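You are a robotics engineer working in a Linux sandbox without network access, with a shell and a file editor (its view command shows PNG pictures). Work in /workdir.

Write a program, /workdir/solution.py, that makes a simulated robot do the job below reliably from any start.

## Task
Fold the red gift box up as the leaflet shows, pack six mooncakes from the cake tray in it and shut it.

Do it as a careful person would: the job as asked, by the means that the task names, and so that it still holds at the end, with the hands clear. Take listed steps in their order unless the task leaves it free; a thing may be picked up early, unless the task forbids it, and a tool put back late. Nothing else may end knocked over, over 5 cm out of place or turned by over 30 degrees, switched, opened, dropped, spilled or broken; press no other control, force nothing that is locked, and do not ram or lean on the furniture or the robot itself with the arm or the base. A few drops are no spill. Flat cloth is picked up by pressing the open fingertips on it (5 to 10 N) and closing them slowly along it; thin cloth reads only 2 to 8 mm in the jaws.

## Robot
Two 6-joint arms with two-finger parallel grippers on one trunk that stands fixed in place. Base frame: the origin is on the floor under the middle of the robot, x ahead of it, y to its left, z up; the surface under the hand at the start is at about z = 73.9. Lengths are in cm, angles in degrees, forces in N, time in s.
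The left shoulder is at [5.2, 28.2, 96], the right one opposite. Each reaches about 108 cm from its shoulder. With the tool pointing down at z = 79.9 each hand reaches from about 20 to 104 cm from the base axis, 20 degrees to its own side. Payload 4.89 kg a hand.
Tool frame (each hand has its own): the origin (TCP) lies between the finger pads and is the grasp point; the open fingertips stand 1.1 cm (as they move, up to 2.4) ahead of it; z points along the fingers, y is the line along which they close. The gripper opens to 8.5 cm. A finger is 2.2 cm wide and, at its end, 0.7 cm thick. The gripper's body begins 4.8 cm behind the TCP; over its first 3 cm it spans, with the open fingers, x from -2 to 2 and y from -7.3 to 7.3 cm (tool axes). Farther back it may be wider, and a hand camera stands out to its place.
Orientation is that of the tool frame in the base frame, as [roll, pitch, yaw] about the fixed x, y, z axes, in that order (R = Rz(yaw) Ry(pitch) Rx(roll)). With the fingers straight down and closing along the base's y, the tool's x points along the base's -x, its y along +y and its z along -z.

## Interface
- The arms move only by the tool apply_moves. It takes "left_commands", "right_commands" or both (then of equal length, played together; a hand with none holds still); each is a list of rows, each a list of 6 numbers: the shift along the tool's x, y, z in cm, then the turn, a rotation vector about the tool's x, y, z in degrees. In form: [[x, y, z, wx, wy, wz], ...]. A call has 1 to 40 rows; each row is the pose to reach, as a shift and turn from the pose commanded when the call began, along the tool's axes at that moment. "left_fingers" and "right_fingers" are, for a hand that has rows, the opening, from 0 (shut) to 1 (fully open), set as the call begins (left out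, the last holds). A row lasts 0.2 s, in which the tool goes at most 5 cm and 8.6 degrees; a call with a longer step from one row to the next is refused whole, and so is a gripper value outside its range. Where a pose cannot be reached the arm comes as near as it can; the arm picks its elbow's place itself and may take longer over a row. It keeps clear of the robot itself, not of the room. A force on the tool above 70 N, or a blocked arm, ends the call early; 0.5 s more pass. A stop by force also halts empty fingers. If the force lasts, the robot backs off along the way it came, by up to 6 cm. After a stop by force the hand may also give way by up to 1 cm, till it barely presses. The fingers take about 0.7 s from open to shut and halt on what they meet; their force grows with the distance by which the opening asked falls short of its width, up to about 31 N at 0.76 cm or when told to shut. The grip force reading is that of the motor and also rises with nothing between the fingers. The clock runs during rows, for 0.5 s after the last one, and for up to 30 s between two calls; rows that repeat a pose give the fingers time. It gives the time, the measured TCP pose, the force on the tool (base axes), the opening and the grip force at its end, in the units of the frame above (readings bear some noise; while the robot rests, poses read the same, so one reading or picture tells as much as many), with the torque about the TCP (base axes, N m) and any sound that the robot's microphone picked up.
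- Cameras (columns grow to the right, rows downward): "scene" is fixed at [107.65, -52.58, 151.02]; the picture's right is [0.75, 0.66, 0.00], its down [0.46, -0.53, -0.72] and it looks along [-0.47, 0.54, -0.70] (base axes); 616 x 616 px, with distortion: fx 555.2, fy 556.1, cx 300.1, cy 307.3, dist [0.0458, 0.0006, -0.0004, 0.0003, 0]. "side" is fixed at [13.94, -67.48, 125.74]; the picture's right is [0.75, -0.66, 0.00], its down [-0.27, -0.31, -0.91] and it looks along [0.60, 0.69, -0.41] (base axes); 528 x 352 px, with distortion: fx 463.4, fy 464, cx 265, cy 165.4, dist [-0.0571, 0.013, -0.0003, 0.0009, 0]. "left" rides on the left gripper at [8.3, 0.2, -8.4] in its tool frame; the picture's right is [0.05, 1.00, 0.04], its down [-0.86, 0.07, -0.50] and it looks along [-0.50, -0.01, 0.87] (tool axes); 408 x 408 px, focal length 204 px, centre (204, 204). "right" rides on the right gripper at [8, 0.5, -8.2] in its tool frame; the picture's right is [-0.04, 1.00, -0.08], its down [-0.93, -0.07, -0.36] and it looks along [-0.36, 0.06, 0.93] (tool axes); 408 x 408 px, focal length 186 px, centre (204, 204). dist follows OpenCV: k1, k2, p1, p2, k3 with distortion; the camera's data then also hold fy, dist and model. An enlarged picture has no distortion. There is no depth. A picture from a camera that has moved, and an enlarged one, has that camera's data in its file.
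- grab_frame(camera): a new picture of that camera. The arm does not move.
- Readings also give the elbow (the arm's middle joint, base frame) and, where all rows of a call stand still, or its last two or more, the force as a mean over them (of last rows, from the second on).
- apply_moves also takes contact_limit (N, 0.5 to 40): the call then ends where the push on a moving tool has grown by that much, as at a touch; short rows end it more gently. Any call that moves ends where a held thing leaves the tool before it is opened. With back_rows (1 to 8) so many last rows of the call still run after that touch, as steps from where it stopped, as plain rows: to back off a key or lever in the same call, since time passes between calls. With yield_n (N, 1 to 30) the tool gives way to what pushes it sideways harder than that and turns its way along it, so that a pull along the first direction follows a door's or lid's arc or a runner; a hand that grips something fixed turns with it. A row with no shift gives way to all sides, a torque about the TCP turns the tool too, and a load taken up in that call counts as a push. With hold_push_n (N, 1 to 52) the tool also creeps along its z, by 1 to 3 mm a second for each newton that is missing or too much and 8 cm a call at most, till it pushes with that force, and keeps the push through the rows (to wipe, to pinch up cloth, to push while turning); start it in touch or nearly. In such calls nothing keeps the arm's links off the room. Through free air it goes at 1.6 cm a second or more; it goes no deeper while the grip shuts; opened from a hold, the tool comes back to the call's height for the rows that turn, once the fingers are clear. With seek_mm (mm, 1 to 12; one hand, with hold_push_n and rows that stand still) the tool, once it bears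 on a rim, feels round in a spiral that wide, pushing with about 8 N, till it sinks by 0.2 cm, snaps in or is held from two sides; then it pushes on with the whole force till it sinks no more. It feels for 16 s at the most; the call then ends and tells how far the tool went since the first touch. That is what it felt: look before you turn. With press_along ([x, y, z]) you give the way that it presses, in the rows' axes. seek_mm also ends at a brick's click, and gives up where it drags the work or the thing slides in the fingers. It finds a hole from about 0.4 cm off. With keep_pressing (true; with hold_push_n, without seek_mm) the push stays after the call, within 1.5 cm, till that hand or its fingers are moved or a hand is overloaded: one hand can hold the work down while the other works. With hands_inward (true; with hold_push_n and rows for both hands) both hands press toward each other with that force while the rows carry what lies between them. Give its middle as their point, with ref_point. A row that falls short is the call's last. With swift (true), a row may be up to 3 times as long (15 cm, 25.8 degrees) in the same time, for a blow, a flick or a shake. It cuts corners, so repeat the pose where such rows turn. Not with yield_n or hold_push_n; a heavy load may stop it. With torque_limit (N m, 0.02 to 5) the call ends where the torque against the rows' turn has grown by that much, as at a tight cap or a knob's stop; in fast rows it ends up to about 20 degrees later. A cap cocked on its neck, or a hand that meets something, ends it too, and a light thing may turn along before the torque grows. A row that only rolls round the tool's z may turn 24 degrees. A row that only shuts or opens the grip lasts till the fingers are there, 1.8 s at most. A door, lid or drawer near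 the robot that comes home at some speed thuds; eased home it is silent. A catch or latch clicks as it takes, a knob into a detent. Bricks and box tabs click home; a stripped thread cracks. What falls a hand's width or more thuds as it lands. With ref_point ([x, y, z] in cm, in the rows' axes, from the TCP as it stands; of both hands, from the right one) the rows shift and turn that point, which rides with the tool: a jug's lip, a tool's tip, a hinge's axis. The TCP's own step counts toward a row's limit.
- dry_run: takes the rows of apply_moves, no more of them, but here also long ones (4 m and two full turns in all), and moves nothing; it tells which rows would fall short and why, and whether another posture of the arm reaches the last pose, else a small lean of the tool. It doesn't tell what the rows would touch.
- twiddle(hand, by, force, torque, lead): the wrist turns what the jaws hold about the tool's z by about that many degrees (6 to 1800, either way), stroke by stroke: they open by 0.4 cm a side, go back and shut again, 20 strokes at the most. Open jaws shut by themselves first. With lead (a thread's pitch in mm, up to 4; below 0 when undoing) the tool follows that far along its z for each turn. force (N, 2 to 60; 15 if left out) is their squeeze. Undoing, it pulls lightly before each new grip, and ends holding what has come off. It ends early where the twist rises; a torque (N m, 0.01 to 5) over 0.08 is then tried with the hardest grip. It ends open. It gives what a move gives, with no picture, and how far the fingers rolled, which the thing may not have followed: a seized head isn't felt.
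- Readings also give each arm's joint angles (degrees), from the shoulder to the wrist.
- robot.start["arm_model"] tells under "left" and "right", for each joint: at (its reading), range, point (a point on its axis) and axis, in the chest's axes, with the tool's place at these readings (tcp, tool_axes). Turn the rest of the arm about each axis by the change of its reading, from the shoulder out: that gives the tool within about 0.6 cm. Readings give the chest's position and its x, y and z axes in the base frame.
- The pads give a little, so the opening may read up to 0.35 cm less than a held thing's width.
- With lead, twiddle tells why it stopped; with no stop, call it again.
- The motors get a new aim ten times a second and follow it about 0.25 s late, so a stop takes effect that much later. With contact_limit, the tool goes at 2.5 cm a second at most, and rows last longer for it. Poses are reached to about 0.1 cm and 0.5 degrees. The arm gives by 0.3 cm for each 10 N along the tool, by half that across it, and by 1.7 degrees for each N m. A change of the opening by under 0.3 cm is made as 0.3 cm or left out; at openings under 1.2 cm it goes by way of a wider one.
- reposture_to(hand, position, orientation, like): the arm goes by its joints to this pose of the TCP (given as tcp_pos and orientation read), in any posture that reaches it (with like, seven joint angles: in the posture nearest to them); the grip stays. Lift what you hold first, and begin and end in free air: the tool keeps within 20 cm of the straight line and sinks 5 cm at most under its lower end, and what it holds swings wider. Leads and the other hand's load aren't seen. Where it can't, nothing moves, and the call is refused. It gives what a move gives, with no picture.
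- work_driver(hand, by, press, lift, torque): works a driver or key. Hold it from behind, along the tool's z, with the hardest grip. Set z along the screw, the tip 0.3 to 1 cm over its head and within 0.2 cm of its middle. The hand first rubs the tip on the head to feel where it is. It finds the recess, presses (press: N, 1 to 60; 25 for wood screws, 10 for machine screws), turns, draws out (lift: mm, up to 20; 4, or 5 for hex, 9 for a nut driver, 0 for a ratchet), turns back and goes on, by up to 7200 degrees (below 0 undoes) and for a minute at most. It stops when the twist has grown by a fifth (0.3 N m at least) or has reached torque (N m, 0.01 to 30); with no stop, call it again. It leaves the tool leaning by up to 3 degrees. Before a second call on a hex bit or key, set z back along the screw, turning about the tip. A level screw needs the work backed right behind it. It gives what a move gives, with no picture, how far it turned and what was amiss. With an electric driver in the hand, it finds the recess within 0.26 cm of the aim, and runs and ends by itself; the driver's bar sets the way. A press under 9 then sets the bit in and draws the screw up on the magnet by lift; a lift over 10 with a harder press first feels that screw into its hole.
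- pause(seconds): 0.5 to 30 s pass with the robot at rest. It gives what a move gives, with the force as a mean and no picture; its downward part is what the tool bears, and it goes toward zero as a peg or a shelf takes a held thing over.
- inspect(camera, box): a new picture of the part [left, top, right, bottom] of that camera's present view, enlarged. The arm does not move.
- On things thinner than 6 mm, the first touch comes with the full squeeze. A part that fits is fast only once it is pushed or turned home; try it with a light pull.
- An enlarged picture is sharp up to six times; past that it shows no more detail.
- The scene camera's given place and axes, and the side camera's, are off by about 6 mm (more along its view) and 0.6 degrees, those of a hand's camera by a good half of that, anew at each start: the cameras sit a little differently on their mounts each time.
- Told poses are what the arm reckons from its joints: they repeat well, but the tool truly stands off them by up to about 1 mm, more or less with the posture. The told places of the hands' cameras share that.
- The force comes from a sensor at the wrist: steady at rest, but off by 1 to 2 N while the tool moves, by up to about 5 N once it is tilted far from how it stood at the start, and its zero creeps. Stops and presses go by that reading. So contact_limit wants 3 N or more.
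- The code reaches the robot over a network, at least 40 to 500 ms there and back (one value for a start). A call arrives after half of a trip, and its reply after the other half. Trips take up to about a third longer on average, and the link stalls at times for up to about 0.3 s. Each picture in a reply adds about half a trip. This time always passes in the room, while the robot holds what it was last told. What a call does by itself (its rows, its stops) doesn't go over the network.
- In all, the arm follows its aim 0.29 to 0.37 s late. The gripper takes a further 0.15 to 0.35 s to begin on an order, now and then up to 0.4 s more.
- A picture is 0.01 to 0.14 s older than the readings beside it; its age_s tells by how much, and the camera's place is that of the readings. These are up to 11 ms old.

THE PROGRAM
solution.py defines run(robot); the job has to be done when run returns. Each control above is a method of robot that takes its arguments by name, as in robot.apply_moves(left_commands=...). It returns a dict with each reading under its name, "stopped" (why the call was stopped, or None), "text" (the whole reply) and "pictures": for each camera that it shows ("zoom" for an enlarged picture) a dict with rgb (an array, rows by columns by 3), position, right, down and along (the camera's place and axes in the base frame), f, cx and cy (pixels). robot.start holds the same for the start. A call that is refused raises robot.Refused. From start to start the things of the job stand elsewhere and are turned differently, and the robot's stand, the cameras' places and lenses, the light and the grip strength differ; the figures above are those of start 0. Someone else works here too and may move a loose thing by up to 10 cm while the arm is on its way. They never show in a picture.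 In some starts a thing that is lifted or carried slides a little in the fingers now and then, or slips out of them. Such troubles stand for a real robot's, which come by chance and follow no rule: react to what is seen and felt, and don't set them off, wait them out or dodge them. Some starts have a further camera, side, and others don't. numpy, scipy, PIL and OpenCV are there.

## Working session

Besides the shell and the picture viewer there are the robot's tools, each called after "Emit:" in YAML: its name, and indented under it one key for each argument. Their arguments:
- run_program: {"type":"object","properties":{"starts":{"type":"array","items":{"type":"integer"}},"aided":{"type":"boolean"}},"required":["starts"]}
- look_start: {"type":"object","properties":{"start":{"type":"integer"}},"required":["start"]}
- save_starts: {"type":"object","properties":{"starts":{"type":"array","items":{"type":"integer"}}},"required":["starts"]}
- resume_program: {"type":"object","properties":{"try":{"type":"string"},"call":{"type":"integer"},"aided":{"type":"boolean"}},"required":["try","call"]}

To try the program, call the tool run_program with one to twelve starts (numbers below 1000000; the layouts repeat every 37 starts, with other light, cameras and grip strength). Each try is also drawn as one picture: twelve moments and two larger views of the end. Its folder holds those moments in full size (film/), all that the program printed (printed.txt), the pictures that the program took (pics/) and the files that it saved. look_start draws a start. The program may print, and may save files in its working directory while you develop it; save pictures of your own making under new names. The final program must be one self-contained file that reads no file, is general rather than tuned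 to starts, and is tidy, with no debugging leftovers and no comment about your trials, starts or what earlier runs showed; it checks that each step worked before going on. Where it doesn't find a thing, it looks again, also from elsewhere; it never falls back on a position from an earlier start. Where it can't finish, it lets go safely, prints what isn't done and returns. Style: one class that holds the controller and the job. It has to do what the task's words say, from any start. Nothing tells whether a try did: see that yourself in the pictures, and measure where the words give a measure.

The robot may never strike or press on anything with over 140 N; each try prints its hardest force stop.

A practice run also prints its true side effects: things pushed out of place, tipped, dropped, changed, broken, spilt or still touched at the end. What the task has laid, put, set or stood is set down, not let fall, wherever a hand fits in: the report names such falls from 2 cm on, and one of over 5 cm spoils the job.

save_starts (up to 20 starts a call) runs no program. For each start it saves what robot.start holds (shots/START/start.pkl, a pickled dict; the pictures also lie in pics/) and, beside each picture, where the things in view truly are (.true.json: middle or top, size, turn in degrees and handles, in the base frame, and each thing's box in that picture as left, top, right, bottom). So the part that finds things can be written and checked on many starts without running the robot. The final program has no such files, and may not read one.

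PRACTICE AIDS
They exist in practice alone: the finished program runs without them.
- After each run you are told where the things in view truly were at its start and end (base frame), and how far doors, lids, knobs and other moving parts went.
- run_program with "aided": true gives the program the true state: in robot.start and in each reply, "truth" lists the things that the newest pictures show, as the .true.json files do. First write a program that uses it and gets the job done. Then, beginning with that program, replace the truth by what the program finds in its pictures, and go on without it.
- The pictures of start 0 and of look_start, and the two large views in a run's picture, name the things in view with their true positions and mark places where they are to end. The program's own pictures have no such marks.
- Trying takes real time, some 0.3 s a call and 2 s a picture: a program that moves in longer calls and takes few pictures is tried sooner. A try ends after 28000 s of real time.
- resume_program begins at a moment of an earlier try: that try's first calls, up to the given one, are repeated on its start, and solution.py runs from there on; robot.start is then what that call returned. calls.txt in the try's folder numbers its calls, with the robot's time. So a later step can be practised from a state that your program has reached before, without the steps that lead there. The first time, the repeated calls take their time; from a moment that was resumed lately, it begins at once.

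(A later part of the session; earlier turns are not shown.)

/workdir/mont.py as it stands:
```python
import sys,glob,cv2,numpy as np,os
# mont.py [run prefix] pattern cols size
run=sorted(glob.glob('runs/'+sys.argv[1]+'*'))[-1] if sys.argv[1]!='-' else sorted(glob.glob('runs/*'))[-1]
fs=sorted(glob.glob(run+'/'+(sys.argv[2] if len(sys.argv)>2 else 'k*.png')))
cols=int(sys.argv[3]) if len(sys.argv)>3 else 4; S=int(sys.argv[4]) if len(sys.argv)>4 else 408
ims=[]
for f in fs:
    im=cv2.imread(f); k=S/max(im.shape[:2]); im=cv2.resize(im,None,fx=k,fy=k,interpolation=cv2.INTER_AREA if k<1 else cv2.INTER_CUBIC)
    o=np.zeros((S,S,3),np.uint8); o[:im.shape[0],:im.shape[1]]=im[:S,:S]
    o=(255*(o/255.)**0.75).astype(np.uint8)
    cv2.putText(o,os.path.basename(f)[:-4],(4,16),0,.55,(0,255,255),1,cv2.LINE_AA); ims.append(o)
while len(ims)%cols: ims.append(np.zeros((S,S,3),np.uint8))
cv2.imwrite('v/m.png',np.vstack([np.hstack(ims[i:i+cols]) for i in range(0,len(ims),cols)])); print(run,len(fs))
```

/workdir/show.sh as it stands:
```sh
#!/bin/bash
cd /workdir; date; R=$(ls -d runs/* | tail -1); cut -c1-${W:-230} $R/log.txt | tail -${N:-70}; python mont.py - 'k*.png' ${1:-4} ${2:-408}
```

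```bash
N=200 /workdir/show.sh 4 460 | grep -v '^left\|^right\|^chest\|^hold\|^locate\|^grip' | sed 's/  */ /g'
```

```text
Mon Jan 4 10:03:04 UTC 2027
push l [6.19 0.07 0.25] F[-1.5 -0.6 15.4] w0.0 r [-15.62 0.08 -0.01] F[-7.6 0.1 3. ] w0.0 box [67.7, 15.2, 74.0] 3.0 0 ls=1
arc l [6.21 0.06 0.25] F[-1.1 -1. 15.8] w0.0 r [-13.34 0.08 4.27] F[-3.1 0.6 0.6] w0.0 box [67.7, 15.2, 74.0] 3.0 0 ls=57
over l [6.23 0.06 0.25] F[-0.5 -1.2 15.4] w0.0 r [-6.53 0.06 1.9 ] F[-7.3 -2.9 11.7] w0.0 box [67.7, 15.2, 74.0] 3.0 0 lbe=-43 lfe=-44 ls=156
rel l [6.23 0.06 0.25] F[-0.9 -0.7 15.3] w0.0 r [-12.7 -0. 3.59] F[ 0.1 0.3 -0.1] w0.0 box [67.7, 15.2, 74.0] 3.0 0 lbe=-30 lfe=-30 ls=83
push l [15.76 0.04 0.05] F[11.4 0.2 -0.6] w0.0 r [-6.05 0.08 0.31] F[-5.6 -2.1 17.2] w0.0 box [67.6, 15.3, 74.0] 3.0 0 lbe=-30 lfe=-29 ls=83 rs=2
arc l [13.27 0.04 4.37] F[1.3 1.5 0.3] w0.0 r [-6.05 0.08 0.31] F[-5.5 -1.9 16.9] w0.0 box [67.6, 15.3, 74.0] 3.0 0 lbe=-30 lfe=-29 ls=83 rs=60
over l [ 6.56 -0.01 2.01] F[ 3.5 -0.4 12.9] w0.0 r [-6.04 0.08 0.31] F[-4.5 -1. 16.3] w0.0 box [67.6, 15.3, 74.0] 3.0 0 lbe=-30 lfe=-29 ls=83 rbe=-41 rfe=-41 rs=155
rel l [12.7 -0.02 3.53] F[-0.9 -0.6 0. ] w0.0 r [-6.03 0.09 0.31] F[-4.5 -1.1 16.1] w0.0 box [67.6, 15.3, 74.0] 3.0 0 lbe=-30 lfe=-29 ls=83 rbe=-30 rfe=-30 rs=84
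CHECKPOINT sides 18
ear l [-9.58 3.04 2.59] F[-2.3 -1.1 -0.1] w0.2 r [-6.85 -5.31 1.62] F[ 0.1 -0.2 0. ] w0.0 box [67.6, 15.4, 74.0] 3.0 0 lbe=-30 lfe=151 ls=90
rel l [-9.57 3.01 2.59] F[-1.9 -1.4 -0.2] w2.99 r [-8. -9.61 1.62] F[-0. 0. -0.2] w0.0 box [67.6, 15.4, 74.0] 3.0 0 lbe=-30 lfe=76 ls=83
pinch l [-9.27 4.34 1.33] F[-0.6 0.1 -0. ] w0.83 r [-9.62 -2.99 2.59] F[0.1 0.2 0.8] w0.2 box [67.6, 15.4, 74.0] 3.0 0 lbe=170 lfe=76 ls=90
rel l [-9.96 9.2 1.32] F[-0.5 -0.6 -0.3] w4.52 r [-9.63 -2.99 2.59] F[0.1 0. 0.8] w2.99 box [67.6, 15.4, 74.0] 3.0 0 lbe=92 lfe=76 ls=82
pinch l [9.3 4.39 1.35] F[-0.9 -0.5 0. ] w0.88 r [ 9.63 -2.98 2.63] F[ 0. -0.1 1. ] w0.2 box [67.6, 15.3, 74.0] 3.0 0 rbe=170 rfe=-27 rs=90
rel l [10.02 9.2 1.38] F[-0.7 -0.1 -0.1] w4.49 r [ 9.63 -2.98 2.63] F[-0.1 -0.1 0.9] w2.99 box [67.6, 15.3, 74.0] 3.0 0 rbe=92 rfe=-27 rs=83
ear l [9.64 2.98 2.61] F[-1.6 -0.9 0.4] w0.2 r [ 6.79 -5.37 1.65] F[-0.7 -0.8 -0.1] w0.0 box [67.6, 15.4, 74.0] 3.0 0 lfe=76 rbe=92 rfe=149 rs=90
rel l [9.63 2.95 2.61] F[-1.9 -1.5 0.4] w2.99 r [ 8. -9.65 1.65] F[-0.5 0. -0.5] w0.0 box [67.6, 15.3, 74.0] 3.0 0 lfe=76 rbe=92 rfe=76 rs=82
CHECKPOINT ears 48
push l [9.64 3.17 2.64] F[-1.4 3.5 0.8] w0.2 r [ 8.09 -18.85 -0.03] F[-0.1 -7.2 2. ] w0.0 box [67.6, 15.5, 74.1] 3.0 0 fw=1 rbe=92 rfe=76 rs=90
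arc l [9.59 2.98 2.61] F[-1.5 -1.2 -0.4] w0.2 r [ 8.05 -13.51 9.01] F[-0.2 0. -0.4] w0.0 box [67.6, 15.3, 74.0] 3.0 0 iw=-2 rbe=92 rfe=76 rs=90 wt=5
up l [9.59 2.99 2.61] F[-1.5 -1.3 -0.3] w0.2 r [ 8.08 -8.29 8.99] F[-0.4 -0.1 -0.3] w0.0 box [67.6, 15.3, 74.0] 3.0 0 iw=-2 rbe=92 rfe=76 rs=90 wt=5
rel l [9.6 2.95 2.61] F[-1.9 -0.6 1.5] w0.2 r [ 8.08 -19.25 6.02] F[ 0. -0.1 -0.5] w0.0 box [67.6, 15.3, 74.0] 3.0 0 iw=-2 rbe=92 rfe=76 rs=90 wt=5
CHECKPOINT front 56
90 l [9.58 3.04 2.61] F[-1.2 -1.5 -0.4] w0.2 r [-0. -9.69 9.28] F[-0.8 -0.2 -0.5] w3.6 box [67.6, 15.3, 74.0] 3.0 0 iw=-2 lfe=76 rbe=92 rfe=76 rs=90 wt=5
30 l [9.58 3.03 2.61] F[-1.1 -1.4 -0.4] w0.2 r [-0.02 -7.62 8.68] F[-0.5 0.1 -0.2] w3.6 box [67.6, 15.3, 74.0] 3.0 0 iw=-2 lfe=76 rbe=92 rfe=76 rs=90 wt=5
60 l [9.58 3.03 2.61] F[-1.2 -1.4 -0.4] w0.2 r [ 0.04 -6.23 7.32] F[-0.7 0. -0.1] w3.6 box [67.6, 15.3, 74.0] 3.0 0 iw=-2 lfe=76 rbe=92 rfe=76 rs=90 wt=5
85 l [9.58 3.03 2.61] F[-0.7 -1.3 -0.6] w0.2 r [ 0.02 -5.76 5.73] F[-0.4 0. 0. ] w3.6 box [67.6, 15.3, 74.0] 3.0 0 iw=-2 lfe=76 rbe=92 rfe=76 rs=90 wt=5
4.5 l [9.58 3.03 2.61] F[-1.1 -1.2 0. ] w0.2 r [ 0.04 -5.76 4.51] F[-0.5 0.1 0. ] w3.6 box [67.6, 15.3, 74.0] 3.0 0 iw=-2 lfe=76 rbe=92 rfe=76 rs=90 wt=5
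3.2 l [9.58 3.03 2.61] F[-1.2 -1.2 -0.3] w0.2 r [ 0.01 -5.75 3.21] F[-0.4 -0.3 -0.2] w3.6 box [67.6, 15.3, 74.0] 3.0 0 iw=-2 lfe=76 ls=81 rbe=92 rfe=76 rs=90 wt=5
1.7 l [9.58 3.03 2.61] F[-1. -1.3 -0.3] w0.2 r [ 0.03 -5.75 1.78] F[-0.3 0.1 -0.2] w3.6 box [67.6, 15.3, 74.0] 3.0 0 iw=-2 lfe=76 ls=81 rbe=92 rfe=76 rs=90 wt=5
2.4 l [9.58 3.03 2.61] F[-1. -1.3 -0.4] w0.2 r [-0.02 -6.04 1.75] F[-0.6 0.1 0. ] w2.4 box [67.6, 15.3, 74.0] 3.0 0 iw=-2 lfe=76 ls=81 rbe=92 rfe=76 rs=90 wt=5
1.4 l [9.58 3.03 2.61] F[-1. -1.4 -0.3] w0.2 r [-0.03 -6.57 1.71] F[-0.3 0.1 -0.4] w1.39 box [67.6, 15.3, 74.0] 3.0 0 iw=-2 lfe=76 ls=81 rbe=92 rfe=76 rs=90 wt=5
0.65 l [9.58 3.03 2.61] F[-1. -1.3 -0.3] w0.2 r [ 0.01 -6.91 1.74] F[-0.2 0.2 -0.3] w0.59 box [67.6, 15.3, 74.0] 3.0 0 iw=-2 lfe=76 rbe=92 rfe=76 rs=90 wt=5
t: 134.9
open l [9.58 3.03 2.61] F[-1. -1.3 -0.4] w0.2 r [-0. -6.91 1.73] F[-0.2 0.2 -0.3] w4.0 box [67.6, 15.3, 74.0] 3.0 0 iw=-2 lfe=76 ls=81 rbe=92 rfe=76 rs=90 wt=5
open l [9.58 3.03 2.61] F[-0.8 -1.3 -0.3] w0.2 r [-0.01 -6.94 8.97] F[-0.6 -0.1 -0.1] w4.0 box [67.6, 15.3, 74.0] 3.0 0 iw=-2 lfe=76 rbe=92 rfe=76 rs=90 wt=5
CHECKPOINT roll 74
runs/012_start0 4
```

View /workdir/v/m.png

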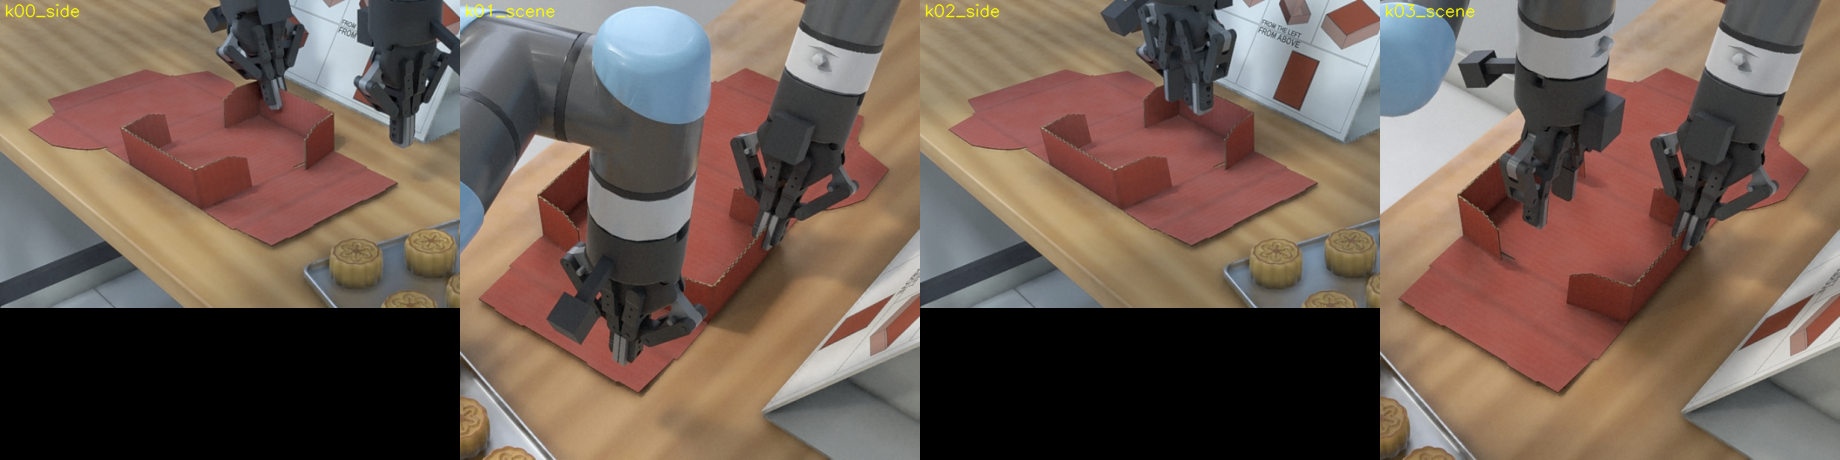

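```bash
cd /workdir && ls && cat lib.py && cat e4.py && cat e4a.py && cat e4b.py && cat show.sh
```

```text
common.py
e1.py
e2.py
e3.py
e4.py
e4a.py
e4b.py
lib.py
mont.py
pics
runs
shots
show.sh
solution.py
start0
tab.py
tab2.py
v
import numpy as np, cv2, pickle, time
from scipy.spatial.transform import Rotation as Rot
from PIL import Image
import builtins
def print(*a):
    with open('log.txt','a') as f: builtins.print(*a,file=f)
np.set_printoptions(precision=2,suppress=True,linewidth=200)
def rot(ax,deg):
    ax=np.asarray(ax,float); return Rot.from_rotvec(ax/np.linalg.norm(ax)*np.radians(deg)).as_matrix()
X,Y,Z=np.eye(3)
DOWN=np.diag([-1.,1,-1])
def pose(p,R=np.eye(3)):
    T=np.eye(4);T[:3,:3]=R;T[:3,3]=p;return T
def between(A,B,s):
    w=Rot.from_matrix(A[:3,:3].T@B[:3,:3]).as_rotvec()
    return pose(A[:3,3]*(1-s)+B[:3,3]*s,A[:3,:3]@Rot.from_rotvec(w*s).as_matrix())
def gap(A,B):
    return np.linalg.norm(A[:3,3]-B[:3,3]),np.degrees(Rot.from_matrix(A[:3,:3].T@B[:3,:3]).magnitude())
def project(p,P):
    P=np.asarray(P,float); d=P-np.asarray(p['position'])
    z=d@np.asarray(p['along']); x=d@np.asarray(p['right'])/z; y=d@np.asarray(p['down'])/z
    if p.get('dist') is not None:
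        k1,k2,p1,p2,k3=p['dist']; r2=x*x+y*y; k=1+k1*r2+k2*r2**2+k3*r2**3
        x,y=x*k+2*p1*x*y+p2*(r2+2*x*x), y*k+p1*(r2+2*y*y)+2*p2*x*y
    u=p['f']*x+p['cx']; v=p.get('fy',p['f'])*y+p['cy']
    u=np.where(z>0,u,-1e4)
    return np.stack([u,v],-1)
class Count:
    def __init__(s,r): s._r=r; s.n=0; s.start=r.start; s.Refused=r.Refused
    def __getattr__(s,k):
        f=getattr(s._r,k)
        def g(**kw):
            s.n+=1; return f(**kw)
        return g
class Dev:
    def ck(s,name):
        print('CHECKPOINT',name,s.r.n); pickle.dump(dict(cmd=s.cmd,B=s.B,n=s.r.n,last=s.last),open(f'ck_{name}.pkl','wb'))
    def load(s,path):
        c=pickle.load(open('/workdir/runs/'+path+'.pkl','rb')); s.cmd=c['cmd']; s.B=c['B']; s.r.n+=c['n']
    def __init__(s,robot):
        s.r=robot=Count(robot); s.last=robot.start; s.cams=dict(robot.start.get('pictures',{}))
        if 'left_tcp_pos' not in s.last: s.last=robot.pause(seconds=0.5)
        s.cmd={h:s.meas(h) for h in('left','right')}
        s.T={}; s.n=0
        s.note(robot.start)
    def note(s,r):
        if r.get('truth'):
            tr=r['truth']; tr=tr['things'] if isinstance(tr,dict) else tr
            s.cakes=[t for t in tr if t['name']=='mooncake']
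            s.now={t['name'].replace('red gift box ',''):t for t in tr}
            s.T.update(s.now)
    def box(s):
        b=s.T['red gift box']; return pose(np.array(b['centre'])-[0,0,.1],rot(Z,b['yaw']))
    def angles(s):
        b=s.now.get('red gift box',{})
        return f"box {b.get('centre')} {b.get('yaw')} {b.get('tilt')} "+' '.join(f"{''.join(w[0] for w in k.split())}={t['now']:.0f}" for k,t in sorted(s.now.items()) if 'now' in t and abs(t['now'])>.5)
    def meas(s,h):
        return pose(s.last[h+'_tcp_pos'],Rot.from_euler('xyz',s.last[h+'_orientation'],degrees=True).as_matrix())
    def F(s,h): return np.array(s.last[h+'_wrist_force'])
    def go(s,left=None,right=None,lf=None,rf=None,v=4.5,w=8,hold=0,**kw):
        P={h:([p] if np.ndim(p)==2 else list(p)) for h,p in(('left',left),('right',right)) if p is not None}
        for h,f in(('left',lf),('right',rf)):
            if f is not None and h not in P: P[h]=[s.cmd[h]]
        n=max(map(len,P.values()))
        for h in P: P[h]=[s.cmd[h]]+P[h]+[P[h][-1]]*(n-len(P[h]))
        rows={h:[] for h in P}
        for i in range(n):
            k=max(1,int(np.ceil(max(max(g[0]/v,g[1]/w) for g in[gap(P[h][i],P[h][i+1]) for h in P])-1e-6)))
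            for h in P: rows[h]+=[between(P[h][i],P[h][i+1],(j+1)/k) for j in range(k)]
        for h in P: rows[h]+=[rows[h][-1]]*hold
        N=len(next(iter(rows.values())))
        for a in range(0,N,40):
            A=dict(kw)
            for h in P:
                I=np.linalg.inv(s.cmd[h]); A[h+'_commands']=[[*map(float,(I@T)[:3,3]),*map(float,Rot.from_matrix((I@T)[:3,:3]).as_rotvec(degrees=True))] for T in rows[h][a:a+40]]
            if a==0:
                if lf is not None:A['left_fingers']=float(lf)/8.5
                if rf is not None:A['right_fingers']=float(rf)/8.5
            r=s.r.apply_moves(**A); s.last=r; s.note(r)
            for h in P: s.cmd[h]=rows[h][a:a+40][-1]
            if r['stopped'] or 'hold_push_n' in kw:
                if r['stopped']: print('   STOP',r['stopped'][:70])
                for h in P: s.cmd[h]=s.meas(h)
                break
            for h in P:
                g=gap(s.cmd[h],s.meas(h))
                if g[0]>1 or g[1]>4: print('   OFF',h,g,r['text'])
        return r
    def frame(s,cam):
        r=s.r.grab_frame(camera=cam); s.note(r); s.cams[cam]=r['pictures'][cam]; return s.cams[cam]
    def zoom(s,cam,P,rad,name=None):
        if cam not in s.cams or cam in('left','right'): s.frame(cam)
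        c=s.cams[cam]; uv=project(c,P); d=(np.asarray(P)-c['position'])@c['along']; H,W=c['rgb'].shape[:2]
        k=min(c['f']*rad/d,min(H,W)/2)
        u=np.clip(uv[0],k,W-k);v=np.clip(uv[1],k,H-k)
        r=s.r.inspect(camera=cam,box=[int(u-k),int(v-k),int(u+k),int(v+k)]); s.note(r)
        p=r['pictures']['zoom']; s.keep(p,name or cam); return p
    def keep(s,p,name):
        Image.fromarray(p['rgb']).save(f'k{s.n:02d}_{name}.png'); pickle.dump(p,open(f'k{s.n:02d}_{name}.pkl','wb')); s.n+=1
def ori(yaw=0,lean=(0,0)):
    l=np.array([-lean[1],lean[0],0.])
    return Rot.from_rotvec(l,degrees=True).as_matrix()@rot(Z,yaw)@DOWN
def tiplen(w): return np.interp(w,[0,2,4,6,7.5,8.5],[2.4,2.38,2.22,1.9,1.5,1.1])
OT={'left':'right','right':'left'}
PIV={'back wall':(0,7.2),'front wall':(0,-7.2),'left side':(-9.6,0),'right side':(9.6,0)}
class M(Dev):
    def locate(s):
        s.frame('scene')
        b=s.now['red gift box']; c=np.array(b['centre']); A=[(0,0)];Q=[c[:2]]
        for k,p in PIV.items():
            if k in s.now: A.append(p);Q.append(s.now[k]['pivot'][:2])
        A=np.array(A)@[1,1j];Q=np.array(Q)@[1,1j]
        y=np.angle(np.sum((Q-Q.mean())*np.conj(A-A.mean()))+30*np.exp(1j*np.radians(b['yaw'])))
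        o=Q.mean()-A.mean()*np.exp(1j*y)
        s.B=pose([o.real,o.imag,73.94],rot(Z,np.degrees(y))); print('locate',np.round(o,2),np.degrees(y).round(1),s.angles())
    def tip(s,p,R,w=0): return s.B@pose(p,R)@pose([0,0,-tiplen(w)])
    def rep(s,tag):
        I=np.linalg.inv(s.B)
        snd=[l for l in s.last['text'].split('\n') if 'sound' in l or 'click' in l or 'heard' in l]
        print(tag,*[f"{h[0]} {(I@s.meas(h)@[0,0,2.4,1])[:3]} F{np.array(s.last.get(h+'_mean force',s.F(h))).round(1)} w{s.last[h+'_gripper_width']}" for h in('left','right')],s.angles(),*snd)
    def mv(s,h,P,f=None,**kw): return s.go(**{h:P,h[0]+'f':f},**kw)
    def up(s,T,z=11):
        T=T.copy(); T[2,3]=max(T[2,3],s.B[2,3]+z); return T
    def setup(s,h,T,w,hp,hR,hw,force=24):
        o=OT[h]
        cs=np.array([[a*1.1,b*(hw/2+.75),0] for a in(-1,1) for b in(-1,1)])@hR.T
        H=lambda z:s.tip([*hp,z+.15-cs[:,2].min()],hR,hw)
        s.go(**{h:s.up(s.cmd[h]),o:s.up(s.cmd[o])})
        s.go(**{h:[s.up(T),T],o:[s.up(H(1)),H(1)],h[0]+'f':w,o[0]+'f':hw})
        s.mv(o,H(-force/22),v=.5); s.rep('hold')
    def hook(s,h,hinge,e,L,yaw,over,hp,hR,hw,c=.55,top=60):
        R=ori(yaw); e=np.array([*e,0.]); O=np.array([*hinge,0.])
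        at=lambda r,z:s.tip(O+e*(r+1.1)+Z*z,R)
        if hp is None: s.grip(h,at(L+.6,.8),0,1,-1)
        else: s.setup(h,at(L+.6,.8),0,hp,hR,hw)
        s.mv(h,[at(L+.6,-.15),at(L-c,-.1),at(L-c,.35),at(L+.2,.2),at(L+.2,-.15),at(L-c,-.1)],v=.2); s.rep('push')
        P=[]
        for a in range(0,top+1,5):
            r=L-np.interp(a,[20,60],[c,.25]);A=np.radians(a)
            P.append(at(r*np.cos(A),r*np.sin(A)-.05))
        s.mv(h,P); s.rep('arc')
        if over:
            def ov(a):
                r=np.interp(a,[90,130],[L-1.4,L-.7]);A=np.radians(a); return at(r*np.cos(A)+.08*np.sin(A),.08+r*np.sin(A)-.08*np.cos(A))
            s.mv(h,[ov(a) for a in np.linspace(90,over,6)],v=1,hold=1); s.rep('over')
            s.mv(h,[ov(a) for a in np.linspace(over,90,4)]+[at(2,3.5)],v=1.5); s.rep('rel')
    def grip(s,h,T,w,sx,sy):
        o=OT[h]
        G=lambda u:s.tip([sx*(9.6-u),-sy*3,2.6],ori(90*sy,(0,-sy*20)),0)
        s.go(**{h:s.up(s.cmd[h],9.5),o:s.up(s.cmd[o],9.5)})
        s.go(**{h:[s.up(T,9.5),T],o:[s.up(G(-.3),9.5),G(-.3)],h[0]+'f':w,o[0]+'f':3})
        s.mv(o,G(0),f=0,hold=3); s.rep('grip')
    def ear(s,h,sx,sy):
        o=OT[h]; R=ori(-90*sy);w=4.5 if sy>0 else 0
        at=lambda u,v,z=1.6:s.tip([sx*(9.6-u),sy*(6.95+v),z],R,w)
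        off=w/2+.4 if w else 0
        arc=lambda a:at(3.2*np.sin(np.radians(a))-off,3.2*np.cos(np.radians(a)))
        s.grip(h,at(-5.5-off,3.2),w,sx,sy)
        if w:
            s.mv(h,[arc(a) for a in range(0,121,20)]+[at(.3,-2.6)],v=1.2)
            s.mv(h,at(.3,-2.6),f=.8,hold=3); s.rep('pinch')
            s.mv(h,[at(.3,-2.6)]*3+[arc(a) for a in(120,90,60,45)],f=w)
        else:
            s.mv(h,[arc(a) for a in range(0,121,20)],v=1.2); s.rep('ear')
            s.mv(h,[arc(a) for a in(90,60,30)])
        s.mv(o,s.cmd[o],f=3,hold=2); s.rep('rel')
    def front(s):
        s.hook('right',(8.05,-7.2),(0,-1),10.67,90,0,None,None,None,c=.4)
        R=ori(90)
        s.mv('right',[s.tip([8.05,-8.3-u,z],R) for u,z in((2.5,9.3),(0,9))],v=1.5); s.rep('up')
        s.mv('right',[s.tip([8.05,-8.3-u,z],R) for u,z in((2.5,9),(6,7.5),(11,6))]); s.rep('rel')
        s.locate(); s.ck('front')
    def roll(s):
        R=ori(0); w=3.6
        at=lambda u,z:s.tip([0,-7.2+u,z],R,0)
        lead=lambda u,z:at(u-.75-w/2,z)
        s.mv('right',lead(-10,5.5),f=w)
        s.mv('right',[lead(-10.6*np.cos(a),10.6*np.sin(a)-1.3) for a in np.radians([45,60,75,90])],v=1.5); s.rep('90')
        for a in(30,60,85):
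            s.mv('right',[lead(.2+3.8*np.sin(b),5.4+3.8*np.cos(b)) for b in np.radians([a-13,a])],v=1); s.rep(a)
        for z in(4.5,3.2,1.7):
            s.mv('right',lead(4,z),v=.7); s.rep(z)
        for w in(2.4,1.4,.65):
            s.mv('right',at(-.1+w/2,1.7),f=w,hold=2); s.rep(w)
        print(s.last['text'])
        s.mv('right',at(.25,1.7),f=4,hold=2); s.rep('open')
        s.mv('right',at(.25,9)); s.rep('open')
    def pic(s):
        s.zoom('side',s.B[:3,3],18); s.zoom('scene',s.B[:3,3]+[0,5,0],24)
def run(robot):
    d=M(robot); d.locate(); d.frame('left')
    d.hook('right',(-9.6,0),(-1,0),5.2,0,166,(6,0),ori(0,(0,32)),0)
    d.locate()
    d.hook('left',(9.6,0),(1,0),5.2,0,166,(-6,0),ori(0,(0,-35)),0)
    d.locate(); d.ck('sides')
    d.ear('right',-1,-1); d.locate()
    d.ear('left',-1,1); d.locate()
    d.ear('left',1,1); d.locate()
    d.ear('right',1,-1); d.locate(); d.ck('ears')
    d.front(); d.pic(); d.roll()
    d.pic(); d.locate(); d.ck('roll')
def run(robot):
    d=s=M(robot); d.load('010_start0/ck_ears'); d.frame('left')
    d.hook('right',(0,-7.2),(0,-1),10.67,90,0,(0,5),ori(-90,(0,15)),8.5,c=.4)
    R=ori(90)
    s.mv('right',[s.tip([0,-8.3-u,z],R) for u,z in((2.5,9.3),(0,9))],v=1.5); s.rep('up')
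    s.mv('right',[s.tip([0,-8.3-u,z],R) for u,z in((2.5,9),(6,7.5),(11,6))]); s.rep('rel')
    d.ck('front')
    R=ori(0); w=3.6
    at=lambda u,z:s.tip([0,-7.2+u,z],R,0)
    lead=lambda u,z:at(u-.75-w/2,z)
    s.mv('right',lead(-10,5.5),f=w)
    s.mv('right',[lead(-10.6*np.cos(a),10.6*np.sin(a)-1.3) for a in np.radians([45,60,75,90])],v=1.5); s.rep('90')
    for a in(30,60,85):
        s.mv('right',[lead(.2+3.8*np.sin(b),5.4+3.8*np.cos(b)) for b in np.radians([a-13,a])],v=1); s.rep(a)
    s.zoom('left',(s.B@[0,-7,3,1])[:3],12)
    for z in(4.5,3.2,1.7):
        s.mv('right',lead(4,z),v=.7); s.rep(z)
    s.zoom('left',(s.B@[0,-7,3,1])[:3],12)
    for w in(2.4,1.4,.65):
        s.mv('right',at(-.1+w/2,1.7),f=w,hold=2); s.rep(w)
    print(s.last['text'])
    s.mv('right',at(.25,1.7),f=4,hold=2); s.rep('open')
    s.mv('right',at(.25,9)); s.rep('open')
    s.zoom('left',(s.B@[0,-7,3,1])[:3],12)
    s.zoom('side',s.B[:3,3],18); d.locate(); d.ck('roll')
#!/bin/bash
cd /workdir; date; R=$(ls -d runs/* | tail -1); cut -c1-${W:-230} $R/log.txt | tail -${N:-70}; python mont.py - 'k*.png' ${1:-4} ${2:-408}
```

```bash
cd /workdir && ls runs && ls runs/012_start0 && cat runs/012_start0/log.txt | cut -c1-220 | tail -60; cat common.py mont.py
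```

```text
002_start11
003_start0
004_start0
005_start0
006_start0
007_start0
008_start0
009_start0
010_start0
011_start0
012_start0
calls.txt
ck_ears.pkl
ck_front.pkl
ck_roll.pkl
ck_sides.pkl
film
film.png
k00_side.pkl
k00_side.png
k01_scene.pkl
k01_scene.png
k02_side.pkl
k02_side.png
k03_scene.pkl
k03_scene.png
log.txt
pics
printed.txt
solution.py
grip l [-9.57  3.03  2.59] F[-1.6 -1.8 -0.3] w0.2 r [-15.12 -10.12   1.62] F[-0.3  0.   0.2] w0.0 box [67.6, 15.4, 74.0] 3.0 0 lbe=-30 lfe=-29 ls=90
ear l [-9.58  3.04  2.59] F[-2.3 -1.1 -0.1] w0.2 r [-6.85 -5.31  1.62] F[ 0.1 -0.2  0. ] w0.0 box [67.6, 15.4, 74.0] 3.0 0 lbe=-30 lfe=151 ls=90
rel l [-9.57  3.01  2.59] F[-1.9 -1.4 -0.2] w2.99 r [-8.   -9.61  1.62] F[-0.   0.  -0.2] w0.0 box [67.6, 15.4, 74.0] 3.0 0 lbe=-30 lfe=76 ls=83
locate (67.6+15.39j) 3.3 box [67.6, 15.4, 74.0] 3.0 0 lbe=-30 lfe=76 ls=83
grip l [-17.79  10.13   1.35] F[-1.  -0.5  0.2] w4.49 r [-9.63 -3.    2.59] F[0.  0.1 0.8] w0.2 box [67.6, 15.4, 74.0] 3.0 0 lbe=-30 lfe=76 ls=90
pinch l [-9.27  4.34  1.33] F[-0.6  0.1 -0. ] w0.83 r [-9.62 -2.99  2.59] F[0.1 0.2 0.8] w0.2 box [67.6, 15.4, 74.0] 3.0 0 lbe=170 lfe=76 ls=90
rel l [-9.96  9.2   1.32] F[-0.5 -0.6 -0.3] w4.52 r [-9.63 -2.99  2.59] F[0.1 0.  0.8] w2.99 box [67.6, 15.4, 74.0] 3.0 0 lbe=92 lfe=76 ls=82
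locate (67.6+15.39j) 3.3 box [67.6, 15.4, 74.0] 3.0 0 lbe=92 lfe=76 ls=82
grip l [17.75 10.16  1.46] F[-2.6 -0.8  3.5] w4.56 r [ 9.62 -2.99  2.63] F[-0.  -0.2  0.9] w0.2 box [67.6, 15.3, 74.0] 3.0 0 rbe=-29 rfe=-27 rs=90
pinch l [9.3  4.39 1.35] F[-0.9 -0.5  0. ] w0.88 r [ 9.63 -2.98  2.63] F[ 0.  -0.1  1. ] w0.2 box [67.6, 15.3, 74.0] 3.0 0 rbe=170 rfe=-27 rs=90
rel l [10.02  9.2   1.38] F[-0.7 -0.1 -0.1] w4.49 r [ 9.63 -2.98  2.63] F[-0.1 -0.1  0.9] w2.99 box [67.6, 15.3, 74.0] 3.0 0 rbe=92 rfe=-27 rs=83
locate (67.6+15.31j) 3.3 box [67.6, 15.3, 74.0] 3.0 0 rbe=92 rfe=-27 rs=83
grip l [9.63 2.97 2.61] F[-1.9 -1.5  0.4] w0.2 r [ 15.08 -10.08   1.62] F[-0.2 -0.1 -0.2] w0.0 box [67.6, 15.4, 74.0] 3.0 0 rbe=92 rfe=-27 rs=90
ear l [9.64 2.98 2.61] F[-1.6 -0.9  0.4] w0.2 r [ 6.79 -5.37  1.65] F[-0.7 -0.8 -0.1] w0.0 box [67.6, 15.4, 74.0] 3.0 0 lfe=76 rbe=92 rfe=149 rs=90
rel l [9.63 2.95 2.61] F[-1.9 -1.5  0.4] w2.99 r [ 8.   -9.65  1.65] F[-0.5  0.  -0.5] w0.0 box [67.6, 15.3, 74.0] 3.0 0 lfe=76 rbe=92 rfe=76 rs=82
locate (67.6+15.31j) 3.3 box [67.6, 15.3, 74.0] 3.0 0 lfe=76 rbe=92 rfe=76 rs=82
CHECKPOINT ears 48
grip l [9.62 2.97 2.61] F[-1.6 -1.9  0. ] w0.2 r [  8.04 -19.53   0.8 ] F[-0.2  0.2 -0.2] w0.0 box [67.6, 15.3, 74.0] 3.0 0 rbe=92 rfe=76 rs=90
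push l [9.64 3.17 2.64] F[-1.4  3.5  0.8] w0.2 r [  8.09 -18.85  -0.03] F[-0.1 -7.2  2. ] w0.0 box [67.6, 15.5, 74.1] 3.0 0 fw=1 rbe=92 rfe=76 rs=90
arc l [9.59 2.98 2.61] F[-1.5 -1.2 -0.4] w0.2 r [  8.05 -13.51   9.01] F[-0.2  0.  -0.4] w0.0 box [67.6, 15.3, 74.0] 3.0 0 iw=-2 rbe=92 rfe=76 rs=90 wt=5
up l [9.59 2.99 2.61] F[-1.5 -1.3 -0.3] w0.2 r [ 8.08 -8.29  8.99] F[-0.4 -0.1 -0.3] w0.0 box [67.6, 15.3, 74.0] 3.0 0 iw=-2 rbe=92 rfe=76 rs=90 wt=5
rel l [9.6  2.95 2.61] F[-1.9 -0.6  1.5] w0.2 r [  8.08 -19.25   6.02] F[ 0.  -0.1 -0.5] w0.0 box [67.6, 15.3, 74.0] 3.0 0 iw=-2 rbe=92 rfe=76 rs=90 wt=5
locate (67.6+15.3j) 3.1 box [67.6, 15.3, 74.0] 3.0 0 iw=-2 rbe=92 rfe=76 rs=90 wt=5
CHECKPOINT front 56
90 l [9.58 3.04 2.61] F[-1.2 -1.5 -0.4] w0.2 r [-0.   -9.69  9.28] F[-0.8 -0.2 -0.5] w3.6 box [67.6, 15.3, 74.0] 3.0 0 iw=-2 lfe=76 rbe=92 rfe=76 rs=90 wt=5
30 l [9.58 3.03 2.61] F[-1.1 -1.4 -0.4] w0.2 r [-0.02 -7.62  8.68] F[-0.5  0.1 -0.2] w3.6 box [67.6, 15.3, 74.0] 3.0 0 iw=-2 lfe=76 rbe=92 rfe=76 rs=90 wt=5
60 l [9.58 3.03 2.61] F[-1.2 -1.4 -0.4] w0.2 r [ 0.04 -6.23  7.32] F[-0.7  0.  -0.1] w3.6 box [67.6, 15.3, 74.0] 3.0 0 iw=-2 lfe=76 rbe=92 rfe=76 rs=90 wt=5
85 l [9.58 3.03 2.61] F[-0.7 -1.3 -0.6] w0.2 r [ 0.02 -5.76  5.73] F[-0.4  0.   0. ] w3.6 box [67.6, 15.3, 74.0] 3.0 0 iw=-2 lfe=76 rbe=92 rfe=76 rs=90 wt=5
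4.5 l [9.58 3.03 2.61] F[-1.1 -1.2  0. ] w0.2 r [ 0.04 -5.76  4.51] F[-0.5  0.1  0. ] w3.6 box [67.6, 15.3, 74.0] 3.0 0 iw=-2 lfe=76 rbe=92 rfe=76 rs=90 wt=5
3.2 l [9.58 3.03 2.61] F[-1.2 -1.2 -0.3] w0.2 r [ 0.01 -5.75  3.21] F[-0.4 -0.3 -0.2] w3.6 box [67.6, 15.3, 74.0] 3.0 0 iw=-2 lfe=76 ls=81 rbe=92 rfe=76 rs=90 wt=5
1.7 l [9.58 3.03 2.61] F[-1.  -1.3 -0.3] w0.2 r [ 0.03 -5.75  1.78] F[-0.3  0.1 -0.2] w3.6 box [67.6, 15.3, 74.0] 3.0 0 iw=-2 lfe=76 ls=81 rbe=92 rfe=76 rs=90 wt=5
2.4 l [9.58 3.03 2.61] F[-1.  -1.3 -0.4] w0.2 r [-0.02 -6.04  1.75] F[-0.6  0.1  0. ] w2.4 box [67.6, 15.3, 74.0] 3.0 0 iw=-2 lfe=76 ls=81 rbe=92 rfe=76 rs=90 wt=5
1.4 l [9.58 3.03 2.61] F[-1.  -1.4 -0.3] w0.2 r [-0.03 -6.57  1.71] F[-0.3  0.1 -0.4] w1.39 box [67.6, 15.3, 74.0] 3.0 0 iw=-2 lfe=76 ls=81 rbe=92 rfe=76 rs=90 wt=5
0.65 l [9.58 3.03 2.61] F[-1.  -1.3 -0.3] w0.2 r [ 0.01 -6.91  1.74] F[-0.2  0.2 -0.3] w0.59 box [67.6, 15.3, 74.0] 3.0 0 iw=-2 lfe=76 rbe=92 rfe=76 rs=90 wt=5
t: 134.9
left_tcp_pos: [76.97, 19.67, 78.8]
left_orientation: [-179.9, 20.2, 93.1]
left_wrist_force: [-1.0, -1.2, -0.4]
left_mean force: [-0.98, -1.3, -0.31]
left_ft_torque: [0.17, -0.17, 0.05]
left_gripper_width: 0.2
left_finger_force: 24.5
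left_joint angles: [0.5, 45.2, 0.0, 83.7, 130.2, 69.8, -86.2]
left_elbow: [36.21, 41.1, 125.89]
right_tcp_pos: [67.98, 8.39, 78.08]
right_orientation: [179.9, 0.1, -176.7]
right_wrist_force: [-0.3, 0.1, -0.2]
right_mean force: [-0.23, 0.18, -0.26]
right_ft_torque: [-0.02, -0.03, 0.0]
right_gripper_width: 0.59
right_finger_force: 0.0
right_joint angles: [29.4, 53.8, 0.0, 64.9, 118.9, 90.0, 26.1]
right_elbow: [35.48, -24.49, 121.11]
right joints allow a turn about the tool's z of: [140.0, -200.0]
chest position: [-0.01, -0.01, 96.0]
chest axes: [[1.0, 0.0, 0.0], [0.0, 1.0, 0.0], [0.0, 0.0, 1.0]]
open l [9.58 3.03 2.61] F[-1.  -1.3 -0.4] w0.2 r [-0.   -6.91  1.73] F[-0.2  0.2 -0.3] w4.0 box [67.6, 15.3, 74.0] 3.0 0 iw=-2 lfe=76 ls=81 rbe=92 rfe=76 rs=90 wt=5
open l [9.58 3.03 2.61] F[-0.8 -1.3 -0.3] w0.2 r [-0.01 -6.94  8.97] F[-0.6 -0.1 -0.1] w4.0 box [67.6, 15.3, 74.0] 3.0 0 iw=-2 lfe=76 rbe=92 rfe=76 rs=90 wt=5
locate (67.6+15.3j) 3.1 box [67.6, 15.3, 74.0] 3.0 0 iw=-2 lfe=76 rbe=92 rfe=76 rs=90 wt=5
CHECKPOINT roll 74
import numpy as np, cv2
def project(p,P):
    P=np.asarray(P,float); d=P-np.asarray(p['position'])
    z=d@np.asarray(p['along']); x=d@np.asarray(p['right'])/z; y=d@np.asarray(p['down'])/z
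    if p.get('dist') is not None:
        k1,k2,p1,p2,k3=p['dist']; r2=x*x+y*y; k=1+k1*r2+k2*r2**2+k3*r2**3
        x,y=x*k+2*p1*x*y+p2*(r2+2*x*x), y*k+p1*(r2+2*y*y)+2*p2*x*y
    u=p['f']*x+p['cx']; v=p.get('fy',p['f'])*y+p['cy']
    u=np.where(z>0,u,-1e4)
    return np.stack([u,v],-1)
def ortho(p,org,ex,ey,xr,yr,res):
    xs=np.arange(xr[0],xr[1],res); ys=np.arange(yr[1],yr[0],-res)
    X,Y=np.meshgrid(xs,ys)
    P=np.asarray(org)+X[...,None]*np.asarray(ex)+Y[...,None]*np.asarray(ey)
    uv=project(p,P).astype(np.float32)
    return cv2.remap(p['rgb'],uv[...,0]-0.5,uv[...,1]-0.5,cv2.INTER_CUBIC)
import sys,glob,cv2,numpy as np,os
# mont.py [run prefix] pattern cols size
run=sorted(glob.glob('runs/'+sys.argv[1]+'*'))[-1] if sys.argv[1]!='-' else sorted(glob.glob('runs/*'))[-1]
fs=sorted(glob.glob(run+'/'+(sys.argv[2] if len(sys.argv)>2 else 'k*.png')))
cols=int(sys.argv[3]) if len(sys.argv)>3 else 4; S=int(sys.argv[4]) if len(sys.argv)>4 else 408
ims=[]
for f in fs:
    im=cv2.imread(f); k=S/max(im.shape[:2]); im=cv2.resize(im,None,fx=k,fy=k,interpolation=cv2.INTER_AREA if k<1 else cv2.INTER_CUBIC)
    o=np.zeros((S,S,3),np.uint8); o[:im.shape[0],:im.shape[1]]=im[:S,:S]
    o=(255*(o/255.)**0.75).astype(np.uint8)
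    cv2.putText(o,os.path.basename(f)[:-4],(4,16),0,.55,(0,255,255),1,cv2.LINE_AA); ims.append(o)
while len(ims)%cols: ims.append(np.zeros((S,S,3),np.uint8))
cv2.imwrite('v/m.png',np.vstack([np.hstack(ims[i:i+cols]) for i in range(0,len(ims),cols)])); print(run,len(fs))
```

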